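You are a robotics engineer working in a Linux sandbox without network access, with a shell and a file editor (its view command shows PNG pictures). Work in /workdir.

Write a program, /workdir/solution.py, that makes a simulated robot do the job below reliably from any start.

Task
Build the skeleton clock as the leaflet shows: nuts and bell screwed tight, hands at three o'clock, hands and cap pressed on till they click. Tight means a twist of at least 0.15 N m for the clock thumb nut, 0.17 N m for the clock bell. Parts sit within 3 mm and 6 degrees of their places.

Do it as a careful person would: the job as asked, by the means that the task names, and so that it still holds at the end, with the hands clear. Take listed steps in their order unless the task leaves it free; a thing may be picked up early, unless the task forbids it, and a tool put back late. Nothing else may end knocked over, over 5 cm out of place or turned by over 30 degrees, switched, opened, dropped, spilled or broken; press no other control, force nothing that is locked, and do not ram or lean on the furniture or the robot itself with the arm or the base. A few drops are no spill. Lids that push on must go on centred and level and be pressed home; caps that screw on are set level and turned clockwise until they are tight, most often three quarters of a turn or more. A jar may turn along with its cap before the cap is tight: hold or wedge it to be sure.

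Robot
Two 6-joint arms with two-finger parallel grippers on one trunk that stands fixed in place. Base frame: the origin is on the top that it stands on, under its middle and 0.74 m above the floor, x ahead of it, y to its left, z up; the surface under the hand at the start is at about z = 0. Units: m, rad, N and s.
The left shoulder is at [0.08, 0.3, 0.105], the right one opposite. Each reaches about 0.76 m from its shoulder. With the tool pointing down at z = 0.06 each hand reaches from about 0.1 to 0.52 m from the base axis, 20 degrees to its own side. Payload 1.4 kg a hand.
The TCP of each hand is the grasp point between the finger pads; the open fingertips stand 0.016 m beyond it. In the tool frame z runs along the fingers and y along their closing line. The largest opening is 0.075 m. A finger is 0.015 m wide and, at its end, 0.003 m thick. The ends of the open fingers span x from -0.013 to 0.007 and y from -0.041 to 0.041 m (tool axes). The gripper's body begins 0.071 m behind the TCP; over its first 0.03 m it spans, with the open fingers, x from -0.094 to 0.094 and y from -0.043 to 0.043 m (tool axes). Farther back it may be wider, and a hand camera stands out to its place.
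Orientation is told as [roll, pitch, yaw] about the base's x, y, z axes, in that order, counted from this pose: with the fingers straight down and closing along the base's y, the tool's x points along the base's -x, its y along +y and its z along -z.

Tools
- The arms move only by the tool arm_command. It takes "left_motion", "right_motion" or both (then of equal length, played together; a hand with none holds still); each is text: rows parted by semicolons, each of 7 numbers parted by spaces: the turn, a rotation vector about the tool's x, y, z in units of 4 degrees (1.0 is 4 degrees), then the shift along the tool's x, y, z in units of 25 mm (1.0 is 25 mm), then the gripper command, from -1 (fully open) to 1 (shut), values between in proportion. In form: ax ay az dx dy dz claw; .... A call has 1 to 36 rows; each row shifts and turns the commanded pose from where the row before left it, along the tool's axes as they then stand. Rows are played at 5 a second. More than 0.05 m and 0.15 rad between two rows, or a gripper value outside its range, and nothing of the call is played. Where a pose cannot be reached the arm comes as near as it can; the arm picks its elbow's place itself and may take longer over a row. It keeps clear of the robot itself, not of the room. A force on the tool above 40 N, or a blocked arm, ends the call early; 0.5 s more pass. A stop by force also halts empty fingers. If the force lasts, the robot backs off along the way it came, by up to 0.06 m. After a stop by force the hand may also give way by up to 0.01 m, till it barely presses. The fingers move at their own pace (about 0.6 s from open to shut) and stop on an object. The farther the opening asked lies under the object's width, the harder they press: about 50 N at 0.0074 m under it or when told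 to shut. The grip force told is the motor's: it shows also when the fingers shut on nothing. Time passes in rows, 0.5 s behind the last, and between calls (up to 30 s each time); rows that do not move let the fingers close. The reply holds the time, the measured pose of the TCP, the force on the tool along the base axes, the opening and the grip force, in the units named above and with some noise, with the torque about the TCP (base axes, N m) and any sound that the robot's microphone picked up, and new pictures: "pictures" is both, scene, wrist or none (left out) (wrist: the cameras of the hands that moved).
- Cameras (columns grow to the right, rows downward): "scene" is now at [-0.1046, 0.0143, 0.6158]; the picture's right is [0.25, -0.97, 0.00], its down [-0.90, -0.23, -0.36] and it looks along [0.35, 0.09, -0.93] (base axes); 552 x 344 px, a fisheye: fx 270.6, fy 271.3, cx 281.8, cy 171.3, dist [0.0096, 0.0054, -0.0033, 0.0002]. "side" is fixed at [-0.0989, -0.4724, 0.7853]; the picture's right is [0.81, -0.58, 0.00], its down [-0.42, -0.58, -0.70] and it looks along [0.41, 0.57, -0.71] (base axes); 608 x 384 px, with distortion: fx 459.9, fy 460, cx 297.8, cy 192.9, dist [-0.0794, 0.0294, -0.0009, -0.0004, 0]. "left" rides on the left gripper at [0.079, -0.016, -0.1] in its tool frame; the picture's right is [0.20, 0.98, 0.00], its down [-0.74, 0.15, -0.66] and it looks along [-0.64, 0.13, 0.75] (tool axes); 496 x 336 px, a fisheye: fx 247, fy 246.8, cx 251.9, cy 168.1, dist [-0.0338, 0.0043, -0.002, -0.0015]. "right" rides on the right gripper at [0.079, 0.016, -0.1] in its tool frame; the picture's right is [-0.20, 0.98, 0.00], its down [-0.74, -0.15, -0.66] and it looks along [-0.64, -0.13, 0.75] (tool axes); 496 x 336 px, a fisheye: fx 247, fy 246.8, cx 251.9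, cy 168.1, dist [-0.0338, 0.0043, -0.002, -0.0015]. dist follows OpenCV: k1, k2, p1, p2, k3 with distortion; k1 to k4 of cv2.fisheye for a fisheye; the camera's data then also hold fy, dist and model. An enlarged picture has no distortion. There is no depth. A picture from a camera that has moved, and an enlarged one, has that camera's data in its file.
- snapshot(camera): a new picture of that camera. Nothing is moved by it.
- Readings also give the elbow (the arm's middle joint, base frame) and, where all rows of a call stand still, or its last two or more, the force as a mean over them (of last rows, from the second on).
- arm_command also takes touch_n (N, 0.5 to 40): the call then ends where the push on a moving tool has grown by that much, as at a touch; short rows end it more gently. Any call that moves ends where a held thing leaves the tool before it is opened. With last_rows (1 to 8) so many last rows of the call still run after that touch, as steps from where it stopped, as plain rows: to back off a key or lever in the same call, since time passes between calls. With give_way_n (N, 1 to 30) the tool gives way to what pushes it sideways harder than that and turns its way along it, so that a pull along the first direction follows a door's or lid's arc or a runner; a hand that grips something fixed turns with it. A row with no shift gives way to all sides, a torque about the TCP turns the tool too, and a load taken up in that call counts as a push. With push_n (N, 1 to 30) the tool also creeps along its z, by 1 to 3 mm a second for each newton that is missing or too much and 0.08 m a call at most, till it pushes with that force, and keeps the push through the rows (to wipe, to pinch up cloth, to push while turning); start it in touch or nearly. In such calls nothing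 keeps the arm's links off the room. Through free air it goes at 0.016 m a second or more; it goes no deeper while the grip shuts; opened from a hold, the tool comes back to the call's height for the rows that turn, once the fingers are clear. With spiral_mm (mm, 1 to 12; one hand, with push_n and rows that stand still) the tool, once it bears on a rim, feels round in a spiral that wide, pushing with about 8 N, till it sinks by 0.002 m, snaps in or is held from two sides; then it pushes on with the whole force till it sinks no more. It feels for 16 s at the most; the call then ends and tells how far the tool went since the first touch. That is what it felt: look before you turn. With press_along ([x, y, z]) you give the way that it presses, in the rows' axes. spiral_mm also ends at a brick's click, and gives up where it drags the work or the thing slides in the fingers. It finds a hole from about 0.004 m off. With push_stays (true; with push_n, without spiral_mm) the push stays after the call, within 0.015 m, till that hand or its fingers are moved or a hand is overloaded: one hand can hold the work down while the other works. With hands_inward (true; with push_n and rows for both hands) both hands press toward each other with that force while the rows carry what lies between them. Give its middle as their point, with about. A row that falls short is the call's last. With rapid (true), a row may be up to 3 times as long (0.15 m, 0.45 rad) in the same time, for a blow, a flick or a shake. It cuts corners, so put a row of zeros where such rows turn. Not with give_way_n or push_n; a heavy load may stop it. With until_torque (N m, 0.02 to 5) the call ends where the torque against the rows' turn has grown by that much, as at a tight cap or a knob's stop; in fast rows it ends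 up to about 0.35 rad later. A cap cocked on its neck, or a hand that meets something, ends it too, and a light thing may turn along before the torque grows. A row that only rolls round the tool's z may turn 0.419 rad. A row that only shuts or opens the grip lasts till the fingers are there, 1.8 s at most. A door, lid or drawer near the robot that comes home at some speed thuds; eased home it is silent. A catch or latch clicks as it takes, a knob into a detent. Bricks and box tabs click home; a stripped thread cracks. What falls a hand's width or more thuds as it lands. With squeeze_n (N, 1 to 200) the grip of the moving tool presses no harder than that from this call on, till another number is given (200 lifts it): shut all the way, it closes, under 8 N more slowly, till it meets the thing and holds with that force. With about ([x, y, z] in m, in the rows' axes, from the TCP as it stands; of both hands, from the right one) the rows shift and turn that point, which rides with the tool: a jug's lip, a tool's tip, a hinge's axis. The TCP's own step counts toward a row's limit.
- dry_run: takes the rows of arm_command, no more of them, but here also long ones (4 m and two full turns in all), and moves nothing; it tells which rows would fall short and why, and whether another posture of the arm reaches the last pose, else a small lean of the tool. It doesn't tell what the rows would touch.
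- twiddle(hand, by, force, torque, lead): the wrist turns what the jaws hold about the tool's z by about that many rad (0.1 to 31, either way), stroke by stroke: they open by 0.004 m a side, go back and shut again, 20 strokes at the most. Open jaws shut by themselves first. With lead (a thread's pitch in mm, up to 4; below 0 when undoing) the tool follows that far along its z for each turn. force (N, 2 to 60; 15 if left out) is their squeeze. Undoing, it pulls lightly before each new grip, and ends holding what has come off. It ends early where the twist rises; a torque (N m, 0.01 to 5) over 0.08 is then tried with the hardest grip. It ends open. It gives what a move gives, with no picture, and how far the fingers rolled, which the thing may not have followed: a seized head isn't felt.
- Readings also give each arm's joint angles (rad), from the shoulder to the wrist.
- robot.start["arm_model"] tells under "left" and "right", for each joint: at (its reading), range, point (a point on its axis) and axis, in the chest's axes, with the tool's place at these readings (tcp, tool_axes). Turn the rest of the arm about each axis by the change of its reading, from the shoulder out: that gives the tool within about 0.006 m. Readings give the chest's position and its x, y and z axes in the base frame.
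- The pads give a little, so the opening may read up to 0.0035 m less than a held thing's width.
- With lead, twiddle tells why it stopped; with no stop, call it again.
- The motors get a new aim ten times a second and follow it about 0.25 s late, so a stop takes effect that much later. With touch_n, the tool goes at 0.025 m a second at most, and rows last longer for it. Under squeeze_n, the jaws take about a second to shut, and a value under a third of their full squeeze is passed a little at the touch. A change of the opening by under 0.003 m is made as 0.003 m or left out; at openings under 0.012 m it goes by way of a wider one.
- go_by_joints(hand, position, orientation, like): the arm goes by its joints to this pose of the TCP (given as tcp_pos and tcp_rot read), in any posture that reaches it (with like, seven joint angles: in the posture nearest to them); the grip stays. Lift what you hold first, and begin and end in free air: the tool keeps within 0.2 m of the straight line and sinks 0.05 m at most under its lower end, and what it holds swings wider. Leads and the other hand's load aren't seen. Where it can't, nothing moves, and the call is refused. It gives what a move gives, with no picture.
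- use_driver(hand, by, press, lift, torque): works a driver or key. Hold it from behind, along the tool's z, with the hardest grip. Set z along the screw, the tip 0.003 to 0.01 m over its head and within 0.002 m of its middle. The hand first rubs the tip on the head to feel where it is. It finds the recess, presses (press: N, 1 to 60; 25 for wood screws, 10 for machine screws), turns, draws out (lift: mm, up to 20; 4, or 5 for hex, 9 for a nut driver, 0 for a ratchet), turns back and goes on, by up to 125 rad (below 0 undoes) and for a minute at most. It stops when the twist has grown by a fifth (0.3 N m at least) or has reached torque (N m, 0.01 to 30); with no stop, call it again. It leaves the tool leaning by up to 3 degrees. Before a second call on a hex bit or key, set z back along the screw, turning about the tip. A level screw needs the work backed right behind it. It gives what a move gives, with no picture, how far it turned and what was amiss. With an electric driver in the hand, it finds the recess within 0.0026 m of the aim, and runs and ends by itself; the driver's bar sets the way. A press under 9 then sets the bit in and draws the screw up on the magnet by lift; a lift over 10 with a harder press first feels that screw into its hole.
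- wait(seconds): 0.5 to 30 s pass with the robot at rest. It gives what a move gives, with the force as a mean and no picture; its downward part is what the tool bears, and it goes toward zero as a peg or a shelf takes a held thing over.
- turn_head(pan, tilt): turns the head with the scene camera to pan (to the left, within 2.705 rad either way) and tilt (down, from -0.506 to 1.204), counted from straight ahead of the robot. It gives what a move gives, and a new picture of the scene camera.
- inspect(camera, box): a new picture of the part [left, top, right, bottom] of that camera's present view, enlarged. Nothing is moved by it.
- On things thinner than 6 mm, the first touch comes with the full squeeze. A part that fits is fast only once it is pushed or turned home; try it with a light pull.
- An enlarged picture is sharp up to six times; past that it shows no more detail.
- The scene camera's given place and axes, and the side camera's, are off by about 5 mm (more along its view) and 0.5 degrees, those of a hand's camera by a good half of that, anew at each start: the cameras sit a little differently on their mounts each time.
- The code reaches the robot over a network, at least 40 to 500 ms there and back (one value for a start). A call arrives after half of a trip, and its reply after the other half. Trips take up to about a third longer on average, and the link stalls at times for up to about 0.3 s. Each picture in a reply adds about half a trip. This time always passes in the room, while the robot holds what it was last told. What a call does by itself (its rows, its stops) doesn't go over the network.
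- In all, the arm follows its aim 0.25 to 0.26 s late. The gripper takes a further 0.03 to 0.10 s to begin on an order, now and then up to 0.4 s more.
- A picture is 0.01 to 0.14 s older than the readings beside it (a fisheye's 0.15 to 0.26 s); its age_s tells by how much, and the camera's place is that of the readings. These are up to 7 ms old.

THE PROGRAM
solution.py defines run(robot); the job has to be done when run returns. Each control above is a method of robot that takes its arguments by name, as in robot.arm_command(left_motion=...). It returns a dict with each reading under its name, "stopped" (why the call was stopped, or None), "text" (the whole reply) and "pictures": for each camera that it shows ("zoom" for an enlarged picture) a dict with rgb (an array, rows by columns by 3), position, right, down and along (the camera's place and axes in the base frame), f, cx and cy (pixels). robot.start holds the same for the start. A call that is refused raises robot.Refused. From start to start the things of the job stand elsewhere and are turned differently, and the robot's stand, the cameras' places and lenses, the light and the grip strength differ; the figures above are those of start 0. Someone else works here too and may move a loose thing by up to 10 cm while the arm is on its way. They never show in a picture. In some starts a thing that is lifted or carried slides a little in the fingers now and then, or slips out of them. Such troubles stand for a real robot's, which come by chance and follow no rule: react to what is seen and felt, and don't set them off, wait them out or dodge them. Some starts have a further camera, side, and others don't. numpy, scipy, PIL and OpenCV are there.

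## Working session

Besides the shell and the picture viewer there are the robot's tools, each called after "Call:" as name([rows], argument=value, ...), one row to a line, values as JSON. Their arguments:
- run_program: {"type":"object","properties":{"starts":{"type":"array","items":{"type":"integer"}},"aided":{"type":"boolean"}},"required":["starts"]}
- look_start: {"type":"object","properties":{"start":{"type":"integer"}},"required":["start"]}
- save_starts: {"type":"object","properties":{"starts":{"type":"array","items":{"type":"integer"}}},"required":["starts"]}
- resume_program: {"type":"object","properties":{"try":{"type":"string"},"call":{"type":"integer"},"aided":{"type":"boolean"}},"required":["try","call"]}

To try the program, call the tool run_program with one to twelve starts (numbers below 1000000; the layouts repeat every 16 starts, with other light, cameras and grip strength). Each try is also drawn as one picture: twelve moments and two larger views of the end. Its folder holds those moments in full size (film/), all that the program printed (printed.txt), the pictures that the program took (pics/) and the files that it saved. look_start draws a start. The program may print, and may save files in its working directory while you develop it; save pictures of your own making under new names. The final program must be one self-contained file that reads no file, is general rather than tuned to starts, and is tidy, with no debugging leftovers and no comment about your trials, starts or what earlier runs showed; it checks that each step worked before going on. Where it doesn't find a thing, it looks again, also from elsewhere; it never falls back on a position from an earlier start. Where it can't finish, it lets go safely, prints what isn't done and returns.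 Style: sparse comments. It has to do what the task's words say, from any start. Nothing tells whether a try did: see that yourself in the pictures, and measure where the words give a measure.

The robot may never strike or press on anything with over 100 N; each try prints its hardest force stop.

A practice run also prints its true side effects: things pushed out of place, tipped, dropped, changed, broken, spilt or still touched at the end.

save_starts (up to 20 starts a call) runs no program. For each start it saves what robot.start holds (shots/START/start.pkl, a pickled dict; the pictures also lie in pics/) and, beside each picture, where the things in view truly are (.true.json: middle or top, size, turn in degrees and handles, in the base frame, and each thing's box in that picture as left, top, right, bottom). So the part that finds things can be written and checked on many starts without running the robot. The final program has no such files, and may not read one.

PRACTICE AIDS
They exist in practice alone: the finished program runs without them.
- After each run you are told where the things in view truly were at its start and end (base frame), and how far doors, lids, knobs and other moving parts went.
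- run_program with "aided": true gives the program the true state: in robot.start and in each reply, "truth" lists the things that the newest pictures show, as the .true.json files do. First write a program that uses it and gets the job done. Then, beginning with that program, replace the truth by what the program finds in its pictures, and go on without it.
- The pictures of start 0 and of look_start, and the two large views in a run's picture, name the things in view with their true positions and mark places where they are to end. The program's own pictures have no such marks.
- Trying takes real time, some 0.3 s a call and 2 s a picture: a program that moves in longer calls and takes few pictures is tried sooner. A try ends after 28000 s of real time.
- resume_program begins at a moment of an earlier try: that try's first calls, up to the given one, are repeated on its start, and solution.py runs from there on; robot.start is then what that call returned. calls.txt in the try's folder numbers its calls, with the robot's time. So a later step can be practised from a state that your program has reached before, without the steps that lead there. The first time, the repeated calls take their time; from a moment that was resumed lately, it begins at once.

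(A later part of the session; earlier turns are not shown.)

```bash
cd /workdir && ls && wc -l src/*.py
```

```text
__pycache__
a1.py
a10.py
a2.py
a3.py
a4.py
a5.py
a6.py
a7.py
a8.py
a9.py
b1.py
b2.py
ba1.pkl
ba1.py
ba2.pkl
ba2.py
ba3.pkl
ba3.py
ba4.py
bases.pkl
build.py
c1.py
c2.py
c3.py
c4.py
d1.py
d10.py
d11.py
d12.py
d13.py
d2.py
d3.py
d4.py
d5.py
d6.py
d7.py
d8.py
d9.py
dbg.py
dev.py
e1.py
ed.py
ex.py
exp.py
f1.pkl
f1.py
f10.py
f11.py
f12.py
f2.py
f3.py
f4.py
f5.py
f6.pkl
f6.py
f7.py
f8.py
f9.py
final.py
fits.py
g2.py
g3.py
g4.py
g5.py
g6.py
g_parts.py
g_plate.py
geo1.py
h1.py
h2.py
harness.py
kin.py
lab.py
m2.py
mont.py
mos.py
off.py
op.py
p1.py
pics
q1.py
q2.py
q3.pkl
q3.py
q4.py
q5.py
r1.py
rep.py
runs
shots
sim.py
slips.py
sol_main.py
sol_x2.py
solution.py
src
src_041
src_043
src_044
src_ctx6
start0
t1.py
t2.py
t3.py
t4.py
t5.py
t6.py
t7.py
tl.py
truth.py
v
vis0.py
xrun.py
   102 src/a_geometry.py
   126 src/b_shapes.py
   218 src/c_parts.py
   183 src/d_vision.py
   136 src/d_vision2.py
   308 src/e_arm.py
   348 src/f_bench.py
   378 src/g_hands.py
   301 src/h_build.py
  2100 total
```

```bash
cd /workdir && cat src/a_geometry.py src/b_shapes.py src/c_parts.py
```

```text
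"""Builds the skeleton clock. Lengths are in mm, angles in rad, poses are 4 x 4 matrices."""
from functools import partial
from itertools import islice, product

import cv2
import numpy as np
from scipy.ndimage import median_filter
from scipy.optimize import least_squares
from scipy.spatial import cKDTree
from scipy.spatial.distance import cdist

inv, norm, deg = np.linalg.inv, np.linalg.norm, np.radians
UP = np.array([0., 0., 1.])
DOWN = np.diag([-1., 1., -1., 1.])


class Trouble(Exception):
    """A try at a step did not work."""


class Lost(Exception):
    """A step cannot be done."""


# ---------------------------------------------------------------- geometry

def pose(place=(0, 0, 0), turn=(0, 0, 0)):
    M = np.eye(4)
    M[:3, :3] = cv2.Rodrigues(np.array(turn, float))[0]
    M[:3, 3] = place
    return M


def at(x, y, z=0., yaw=0.):
    return pose((x, y, z), (0, 0, yaw))


def raised(M, by):
    return at(0, 0, by) @ M


def axes_pose(place, x, y, z):
    u, _, v = np.linalg.svd(np.array([x, y, z], float).T)
    M = pose(place)
    M[:3, :3] = u @ v
    return M


def turn_of(M):
    return cv2.Rodrigues(np.ascontiguousarray(M[:3, :3]))[0].ravel()


def twist(M):
    return np.r_[M[:3, 3], turn_of(M)]


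def carry(M, points):
    return np.asarray(points) @ M[:3, :3].T + M[:3, 3]


def wrap(angle):
    return (angle + np.pi) % (2 * np.pi) - np.pi


def circle(count):
    return np.linspace(0, 2 * np.pi, count, endpoint=False)


def yaw_of(M):
    return np.arctan2(M[1, 0], M[0, 0])


def tilt_of(M):
    return np.arccos(np.clip(M[2, 2], -1, 1))


def apart(A, B):
    return norm(A[:2, 3] - B[:2, 3])


def level(M, z=None):
    return at(M[0, 3], M[1, 3], M[2, 3] if z is None else z, yaw_of(M))


def spun(M, axis, angle):
    """M, turned about the upright line through the point axis."""
    return at(*axis, angle) @ at(*-axis) @ M


def heading_of(tool):
    return np.arctan2(-tool[0, 1], tool[1, 1])


def lean_of(tool):
    return np.arctan2(-tool[2, 0], -tool[2, 2])


def tool_at(tip, yaw, lean=0.):
    """The TCP's pose with the fingertips at tip; a lean points them away from the camera's side."""
    return at(*tip, yaw) @ pose(turn=(0, -lean, 0)) @ DOWN @ at(0, 0, -TIP)


# ---------------------------------------------------------------- shapes

class Shape:
    """A thing's edges (point, tangent, is it a printed line), its turned walls and its solid bulk."""

    def __init__(self, step=1.):
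        self.step = step
        self.edges = np.zeros((0, 7))
        self.walls = np.zeros((0, 6))
        self.rods = np.zeros((0, 5))
        self.blocks = np.zeros((0, 6))
        self.domes = []

    def spread(self, length, least):
        n = max(least, int(length / self.step))
        return (np.arange(n) + .5) / n

    def ring(self, r, z, x=0., y=0., printed=False):
        a = 2 * np.pi * self.spread(2 * np.pi * min(r, 3.5 * r ** .5), 20)
        c, s, one = np.cos(a), np.sin(a), np.ones_like(a)
        self.edges = np.vstack([self.edges, np.c_[x + r * c, y + r * s, z * one, -s, c, 0 * one, printed * one]])
        return self

    def chamfer(self, r):
        """The lead-in that every bore has on its underside."""
        return self.ring(r - .25, 0).ring(r + .8, 0)

    def path(self, corners, z=None):
        corners = np.array([c if z is None else (*c, z) for c in corners], float)
        for a, b in zip(corners, corners[1:]):
            t = self.spread(norm(b - a), 2)[:, None]
            rows = np.c_[a + t * (b - a), np.tile((b - a) / norm(b - a), (len(t), 1)), 0 * t]
            self.edges = np.vstack([self.edges, rows])
        return self

    def rectangle(self, x0, x1, y0, y1, z):
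        return self.path([(x0, y0), (x1, y0), (x1, y1), (x0, y1), (x0, y0)], z)

    def wall(self, profile, x=0., y=0.):
        for (r0, z0), (r1, z1) in zip(profile, profile[1:]):
            t = self.spread(np.hypot(r1 - r0, z1 - z0), 2)
            one = np.ones_like(t)
            rows = np.c_[x * one, y * one, r0 + t * (r1 - r0), z0 + t * (z1 - z0), (z1 - z0) * one, (r0 - r1) * one]
            self.walls = np.vstack([self.walls, rows])
        return self

    def rod(self, r, z0, z1, x=0., y=0.):
        self.rods = np.vstack([self.rods, [x, y, r, z0, z1]])
        return self

    def tube(self, r, z0, z1, x=0., y=0.):
        return self.rod(r, z0, z1, x, y).wall([(r, z0 + .7), (r, z1 - .7)], x, y)

    def dome(self, r, z):
        self.domes.append((r, z * UP))
        return self

    def block(self, x0, x1, y0, y1, z0, z1):
        self.blocks = np.vstack([self.blocks, [x0, y0, z0, x1, y1, z1]])
        return self

    def add(self, other, M, edges=False):
        """Takes in the bulk, and if asked the edges, of an upright shape at M."""
        for x, y, r, z0, z1 in other.rods:
            x, y, z = carry(M, (x, y, z0))
            self.rod(r, z, z + z1 - z0, x, y)
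        self.blocks = np.vstack([self.blocks, other.blocks + np.tile(M[:3, 3], 2)])
        if edges:
            e = other.edges
            self.edges = np.vstack([self.edges, np.c_[carry(M, e[:, :3]), e[:, 3:6] @ M[:3, :3].T, e[:, 6]]])
        return self

    def core(self):
        """What of it is round about z."""
        core, e = Shape(self.step), self.edges
        core.edges = e[abs((e[:, :2] * e[:, 3:5]).sum(1)) + e[:, 6] < 1e-6]
        core.walls, core.domes, core.rods = self.walls, self.domes, self.rods[~self.rods[:, :2].any(1)]
        return core

    def skin(self):
        """Points spread over the bulk's top and rim."""
        points = []
        for x, y, r, z0, z1 in self.rods:
            for ring in np.arange(r, 0, -5):
                a = np.linspace(0, 2 * np.pi, int(1.5 * ring) + 5)[1:]
                for z in np.linspace(z0, z1, int((z1 - z0) / 10) + 2) if ring == r else (z1,):
                    points.append(np.c_[x + ring * np.cos(a), y + ring * np.sin(a), z + 0 * a])
        for x0, y0, _, x1, y1, z in self.blocks:
            x, y = np.meshgrid(np.linspace(x0, x1, int((x1 - x0) / 7) + 2), np.linspace(y0, y1, int((y1 - y0) / 7) + 2))
            points.append(np.c_[x.ravel(), y.ravel(), np.full(x.size, z)])
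        return np.vstack(points)

    def hides(self, points, eye):
        """Which points have some of this shape between them and the eye."""
        ray = (eye - points)[:, None] + 1e-9
        points = points[:, None]
        x, y, r, z0, z1 = self.rods.T
        a, b = (z0 + .15 - points[..., 2]) / ray[..., 2], (z1 - .15 - points[..., 2]) / ray[..., 2]
        t0, t1 = np.maximum(np.minimum(a, b), 0), np.minimum(np.maximum(a, b), 1)
        qx, qy = points[..., 0] - x, points[..., 1] - y
        t = np.clip(-(qx * ray[..., 0] + qy * ray[..., 1]) / (ray[..., :2] ** 2).sum(2), t0, np.maximum(t0, t1))
        hidden = ((t1 > t0) & (np.hypot(qx + t * ray[..., 0], qy + t * ray[..., 1]) < r - .1)).any(1)
        a, b = (self.blocks[:, :3] + .1 - points) / ray, (self.blocks[:, 3:] - .1 - points) / ray
        t0, t1 = np.maximum(np.minimum(a, b).max(2), 0), np.minimum(np.maximum(a, b).min(2), 1)
        return hidden | (t1 > t0).any(1)

    def outline(self, eye):
        """The edges and wall contours that are seen from eye."""
        x, y, r, z, out, up = self.walls.T
        cosine = (r - up * (eye[2] - z) / out) / (np.hypot(eye[0] - x, eye[1] - y) + 1e-9)
        rows = [self.edges]
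        for side in (1, -1):
            a = np.arctan2(eye[1] - y, eye[0] - x) + side * np.arccos(np.clip(cosine, -1, 1))
            points = np.c_[x + r * np.cos(a), y + r * np.sin(a), z]
            along = np.cross(np.c_[out * np.cos(a), out * np.sin(a), up], eye - points)
            rows.append(np.c_[points, along / norm(along, axis=1)[:, None], 0 * z][abs(cosine) < 1])
        for r, middle in self.domes:
            ray = (eye - middle) / norm(eye - middle)
            half = Shape(self.step).ring(r, 0).edges
            half = half[half[:, 0] < 0]
            M = at(*middle, np.arctan2(ray[1], ray[0])) @ pose(turn=(0, np.arccos(ray[2]), 0))
            rows.append(np.c_[carry(M, half[:, :3]), half[:, 3:6] @ M[:3, :3].T, half[:, 6]])
        rows = np.vstack(rows)
        return rows[~self.hides(rows[:, :3], eye)]


TIP = 16.
STUDS = [(85, -55), (85, 55), (-65, -55), (-65, 55)]
PINS = {'barrel': (-42.6, 0, 18), 'brass wheel': (0, 0, 88), 'copper wheel': (27.4, -27.3, 36),
        'escape wheel': (48.6, 0, 41), 'anchor': (79, 0, 41)}
DECK = 25.


def base_shape():
    s = Shape(2.).rectangle(-78, 98, -66, 66, 0).block(-78, 98, -66, 66, -4, 0).block(-88, 165, -81, 81, -DECK, -4)
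    for (x, y, top), mark in zip(PINS.values(), (33.8, 29.85, 25.8, 19.3, 0)):
        s.ring(8, 0, x, y).tube(2.5, 0, top - 3, x, y).rod(1.6, 0, top, x, y)
        if mark:
            s.ring(mark, 0, x, y, printed=True)
    for x, y in STUDS:
        s.tube(2.8, 0, 45, x, y).rod(2.8, 45, 57, x, y)
    return s.tube(5.9, 2, 33, 130).rod(5.9, -4, 44, 130)


def plate_shape():
    s = Shape(2.).rectangle(-78, 98, -66, 66, 3).rectangle(-64, -12, -44, 44, 3).rectangle(12, 72, -44, 44, 3)
    for x, y, r in [(x, y, 3.75) for x, y in STUDS] + [(0, 0, 3.15), (0, 30, 2.8), (0, -30, 2.8)]:
        s.ring(r, 3, x, y)
    for bar in ((-78, 98, 44, 66), (-78, 98, -66, -44), (-78, -64, -44, 44), (-12, 12, -44, 44), (72, 98, -44, 44)):
        s.block(*bar, 0, 3)
    return s


def barrel_shape():
    s = Shape().ring(2.9, 16).ring(8, 16).ring(25, 15.35).ring(26, 14.2).chamfer(2.9)
    return s.tube(26, 2.6, 14.2).rod(25, 14, 15.35).rod(33, 0, 2.6)


def wheel_shape(height, face, rim, teeth, bush=0):
    s = Shape(.8).ring(2.95, height).ring(7.82, height).ring(rim, face).ring(7.82, face)
    s.ring(rim, face - 2.6).chamfer(2.95).tube(7.82, face, height).rod(teeth, face - 2.6, face - .1).rod(7, 0, face - 1)
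    return s.ring(bush, height) if bush else s


def anchor_shape():
    s = Shape(.8).ring(2.95, 42).ring(7, 42).chamfer(2.95).ring(7, 0).tube(7, 0, 42)
    for k in (1, -1):
        s.path([(x, k * y) for x, y in ((3, 6.6), (-6.1, 25), (-13.9, 25), (-18.8, 19.6), (-8.3, 21), (-3.2, 6.3))], 30.4)
        for x, y in ((-1.5, 9), (-3.2, 13.5), (-5, 18), (-7, 22.5), (-11, 23), (-15, 21.5)):
            s.rod(2.5, 27.5, 30.3, x, k * y)
    return s


def pillar_shape():
    s = Shape(.8).ring(3.45, 44).ring(9, 44).ring(9, 40).chamfer(3.45).ring(9, 0).ring(9, 4)
    return s.tube(7, 6, 38).tube(9, 0, 4).tube(9, 40, 44).rod(7, 0, 44)


def nut_shape():
    s = Shape(.7).ring(3.4, 14).ring(11.04, 14).chamfer(3.4).ring(7.5, 0).ring(11.1, 4)
    return s.tube(7.5, 0, 4).tube(12, 4.3, 13).rod(11, 4, 14)


def hand_shape(length, width):
    s = Shape(.7).ring(2.83, 10).ring(8, 10).ring(3.2, 0).ring(8, 0).tube(8, 0, 10)
    s.path([(7.8, 1.9), (.715 * length, width), (length, 0), (.715 * length, -width), (7.8, -1.9)], 1)
    for x in np.arange(9, length, 3):
        s.rod(1.2, 0, .9, x)
    return s


def bell_shape():
    s = Shape(.8).ring(25.95, 0).ring(24.3, 0).wall([(25.95, 0), (25.5, 8), (21, 15)]).ring(20.95, 15)
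    s.rod(25.2, 0, 8).rod(20.7, 0, 15).ring(8, 20).tube(8, 20, 30).ring(8.5, 33).rod(7.9, 15, 33).rod(5, 33, 36)
    return s.wall([(8.5, 33), (1, 41)]).ring(1, 41).rod(.9, 33, 41)


def dial_shape():
    s = Shape().ring(3.15, 17).ring(10.45, 17).ring(10.45, 8.1).tube(10.45, 8.1, 17).ring(48, 8.1)
    s.rod(48, 6, 8.1).rod(2.5, 0, 6, 0, 30).rod(2.5, 0, 6, 0, -30)
    for way, side in product(circle(12), (.55, -.55)):
        s.path(carry(at(0, 0, 8.1, way), [(40.2, side, 0), (43.8, side, 0)]))
    return s.ring(44.44, 8.1, printed=True)


def cap_shape():
    return Shape(.5).ring(3.2, 0).ring(7, 0).tube(7, 0, 10).dome(7, 9.8).rod(3, 0, 16.1)


def leaflet_shape():
    return Shape(6.).path([(0, -214, 1), (0, 214, 1), (149, 214, 266), (149, -214, 266), (0, -214, 1)])


def fingers_shape(gap):
    s = Shape(.6)
    for k in (1, -1):
        for line in ([(6.2, 3.26, 13.3), (6.2, 7.16, -8.9)], [(6.2, 7.66, -11.9), (6.2, 11.06, -20.4)],
                     [(6.1, .2, 14.65), (6.1, .9, 14.65)], [(6.2, 1.2, 15.3), (6.2, 2.2, 15.3)],
                     [(5.1, 0, 14.65), (-1.3, 0, 14.65)]):
            s.path([(x, k * (gap / 2 + y), z) for x, y, z in line])
    return s


class Waist:
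    """A place to grip a part: across width, at height over its foot, the fingers no lower than floor."""

    def __init__(self, width, height, floor=None):
        self.width, self.height, self.floor = width, height, floor

    def grasp(self, yaw, lean):
        """The TCP's pose in the part's axes."""
        if self.floor is None:
            return tool_at((0, 0, self.height), yaw, lean) @ at(0, 0, 7)
        height = max(self.height, self.floor + 4 * np.cos(lean) + 6.5 * abs(np.sin(lean)))
        return tool_at((0, 0, height), yaw, lean) @ at(0, 0, 4)


class Part:
    """A kind of part; the first of its waists is the usual one. Its colour shows on ring (radius, height).
    It is looked for turns ways round; teeth are given by radius, height and number."""

    def __init__(self, name, shape, waists, colour, ring, count=1, turns=1, teeth=None):
        self.name, self.shape, self.waists = name, shape, [Waist(*waist) for waist in waists]
        self.colour, self.patch, self.count, self.turns = colour, Shape(3.).ring(*ring).edges[:, :3], count, turns
        self.skin, self.core, self.teeth = shape.skin(), shape.core(), teeth
        self.points, self.keyed = np.vstack([self.skin, shape.edges[:, :3]]), len(self.core.edges) < len(shape.edges)
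        self.height, self.radius = self.skin[:, 2].max(), norm(self.skin[:, :2], axis=1).max()
        self.reach, self.waist = max(self.radius, self.height / 2), self.waists[0]
        x, y, r, z0, z1 = shape.rods.T
        self.balance = np.average(np.c_[x, y, (z0 + z1) / 2], 0, r * r * (z1 - z0)) if len(r) else np.zeros(3)
        if teeth:
            self.core.ring(teeth[0] - .8, teeth[1])
        self.rough = shape if turns > 1 else self.core

    def doubt(self, shift, lift, tilt):
        return shift, shift, lift, tilt, tilt, .15 if self.keyed else 1e-4

    def standing(self, M, floor=0.):
        return raised(M, floor - carry(M, self.skin)[:, 2].min())

    def highest(self, M):
        """How far M lifts the part; of the front plate, the corner that is lifted most."""
        return carry(M, [(x, y, 0) for x, y in STUDS])[:, 2].max() if self is PLATE else M[2, 3]

    def flipped(self, M):
        return M @ pose(UP * self.height, (np.pi, 0, 0))

    def stances(self, tipped=False):
        """Its poses on the bench: the usual ones, or those tipped, lying or upside down."""
        stances = []
        for tilt in np.linspace(0, np.pi, 13)[1:] if tipped else (0, .14) if self is DIAL else (0,):
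            ways = circle(int(18 * np.sin(tilt) + 4) if .01 < tilt < 3.1 else 1)
            for way, yaw in product(ways, circle(1 if tipped else self.turns)):
                stances.append(self.standing(at(0, 0, 0, way) @ pose(turn=(tilt, 0, 0)) @ at(0, 0, -self.height / 2, yaw), 3))
        return stances

    def topples(self, yaw):
        """For each of TILTS about the level line across yaw: the tilt at which it comes to rest from there."""
        x, _, z = carry(at(0, 0, 0, -yaw), self.skin - self.balance).T
        heights = (np.outer(np.sin(TILTS), x) - np.outer(np.cos(TILTS), z)).max(1)
        index = np.arange(len(TILTS))
        onward = (index + np.argmin([np.roll(heights, 1), heights, np.roll(heights, -1)], 0) - 1) % len(TILTS)
        for _ in TILTS:
            index = onward[index]
        return TILTS[index]


TILTS = wrap(circle(64))
BARREL = Part('barrel', barrel_shape(), [(52, 9, 5), (66, 1.3)], 'brass', (16, 15.2), teeth=(33.9, 2.6, 60))
BRASS = Part('brass wheel', wheel_shape(34, 20.5, 25, 30, 6.57), [(15.6, 27, 23.5), (60, 19.2), (15.5, 8)],
             'brass', (26.5, 20.5), teeth=(30, 20.5, 54))
COPPER = Part('copper wheel', wheel_shape(38, 25.5, 21, 26, 6.57), [(15.6, 32, 28), (52, 24.2), (15.5, 10)],
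              'copper', (22.5, 25.5), teeth=(26.2, 25.5, 48))
ESCAPE = Part('escape wheel', wheel_shape(42, 30.5, 14.5, 19.5), [(15.6, 36.5, 33), (39, 29.2), (15.5, 12)],
              'steel', (15.6, 30.5), teeth=(19.4, 30.5, 24))
ANCHOR = Part('anchor', anchor_shape(), [(14, 37, 33), (14, 12)], 'blue', (4.5, 39.5), turns=12)
PILLAR = Part('pillar', pillar_shape(), [(18, 38, 34), (18, 4)], 'brass', (3, 24), count=4)
PLATE = Part('front plate', plate_shape(), [(24, -4, -8)], 'brass', (8, 3), turns=24)
NUT = Part('thumb nut', nut_shape(), [(24, 8, 4)], 'brass', (7, 10), count=4)
BELL = Part('bell', bell_shape(), [(16.5, 27, 23), (52, 5)], 'steel', (15, 15))
DIAL = Part('dial', dial_shape(), [(21, 13, 10)], 'steel', (20, 8))
HOUR = Part('hour hand', hand_shape(30, 5.25), [(16, 5, 2.5)], 'black', (5, 7), turns=16)
MINUTE = Part('minute hand', hand_shape(44, 3.2), [(16, 5, 2.5)], 'black', (5, 7), turns=24)
CAP = Part('cap', cap_shape(), [(14, 6, 2)], 'brass', (4, 8))
LOOSE = [BARREL, BRASS, COPPER, ESCAPE, ANCHOR, PILLAR, NUT, BELL, DIAL, HOUR, MINUTE, CAP]


class Gripper:
    """The gripper's bulk in tool axes, at one opening."""
    LEVELS = [-62, -49, -37, -25, -7, 7, 16]
    BACK = [-94, -92, -58, -42, -24, -13, -6]
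    THICK = [27, 27, 22, 14, 7.5, 4.5, 3]

    def __init__(self, gap):
        self.half = gap / 2
        wide = max(50, self.half + 27)
        self.boxes = np.array([(-96, -wide, -90, 9, wide, -62), (-96, -36, -270, -10, 36, -90),
                               (-10, -24, -135, 66, 24, -102), (66, -33, -135, 100, 33, -91)])

    def finger_distance(self, points):
        x, y, z = np.moveaxis(points, -1, 0)
        y = abs(y) - self.half
        dx = np.maximum(.75 * (np.interp(z, self.LEVELS, self.BACK) - x), x - 7)
        dy = np.maximum(-y, .9 * (y - np.interp(z, self.LEVELS, self.THICK)))
        return np.maximum(np.maximum(dx, dy), np.maximum(z - TIP, -62 - z))

    def distance(self, points):
        outside = np.maximum(self.boxes[:, :3] - points[:, None], points[:, None] - self.boxes[:, 3:]).max(2)
        return np.minimum(self.finger_distance(points), outside.min(1))

    def lowest(self, tool):
        """The height of the body's lowest corner."""
        return tool[2, 3] + np.minimum(self.boxes[:, :3] * tool[2, :3], self.boxes[:, 3:] * tool[2, :3]).sum(1).min()

    def lowest_finger(self, tool):
        x, y, z = tool[2, :3]
        corners = np.minimum(np.multiply(self.BACK, x), 7 * x) - np.add(self.THICK, self.half) * abs(y) + np.multiply(self.LEVELS, z)
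        return tool[2, 3] + corners.min()

    def hides(self, points, eye):
        shares = np.linspace(.01, .85, 50)[:, None] ** 1.3
        return (self.finger_distance(points[:, None] + shares * (eye - points)[:, None]) < .6).any(1)
```

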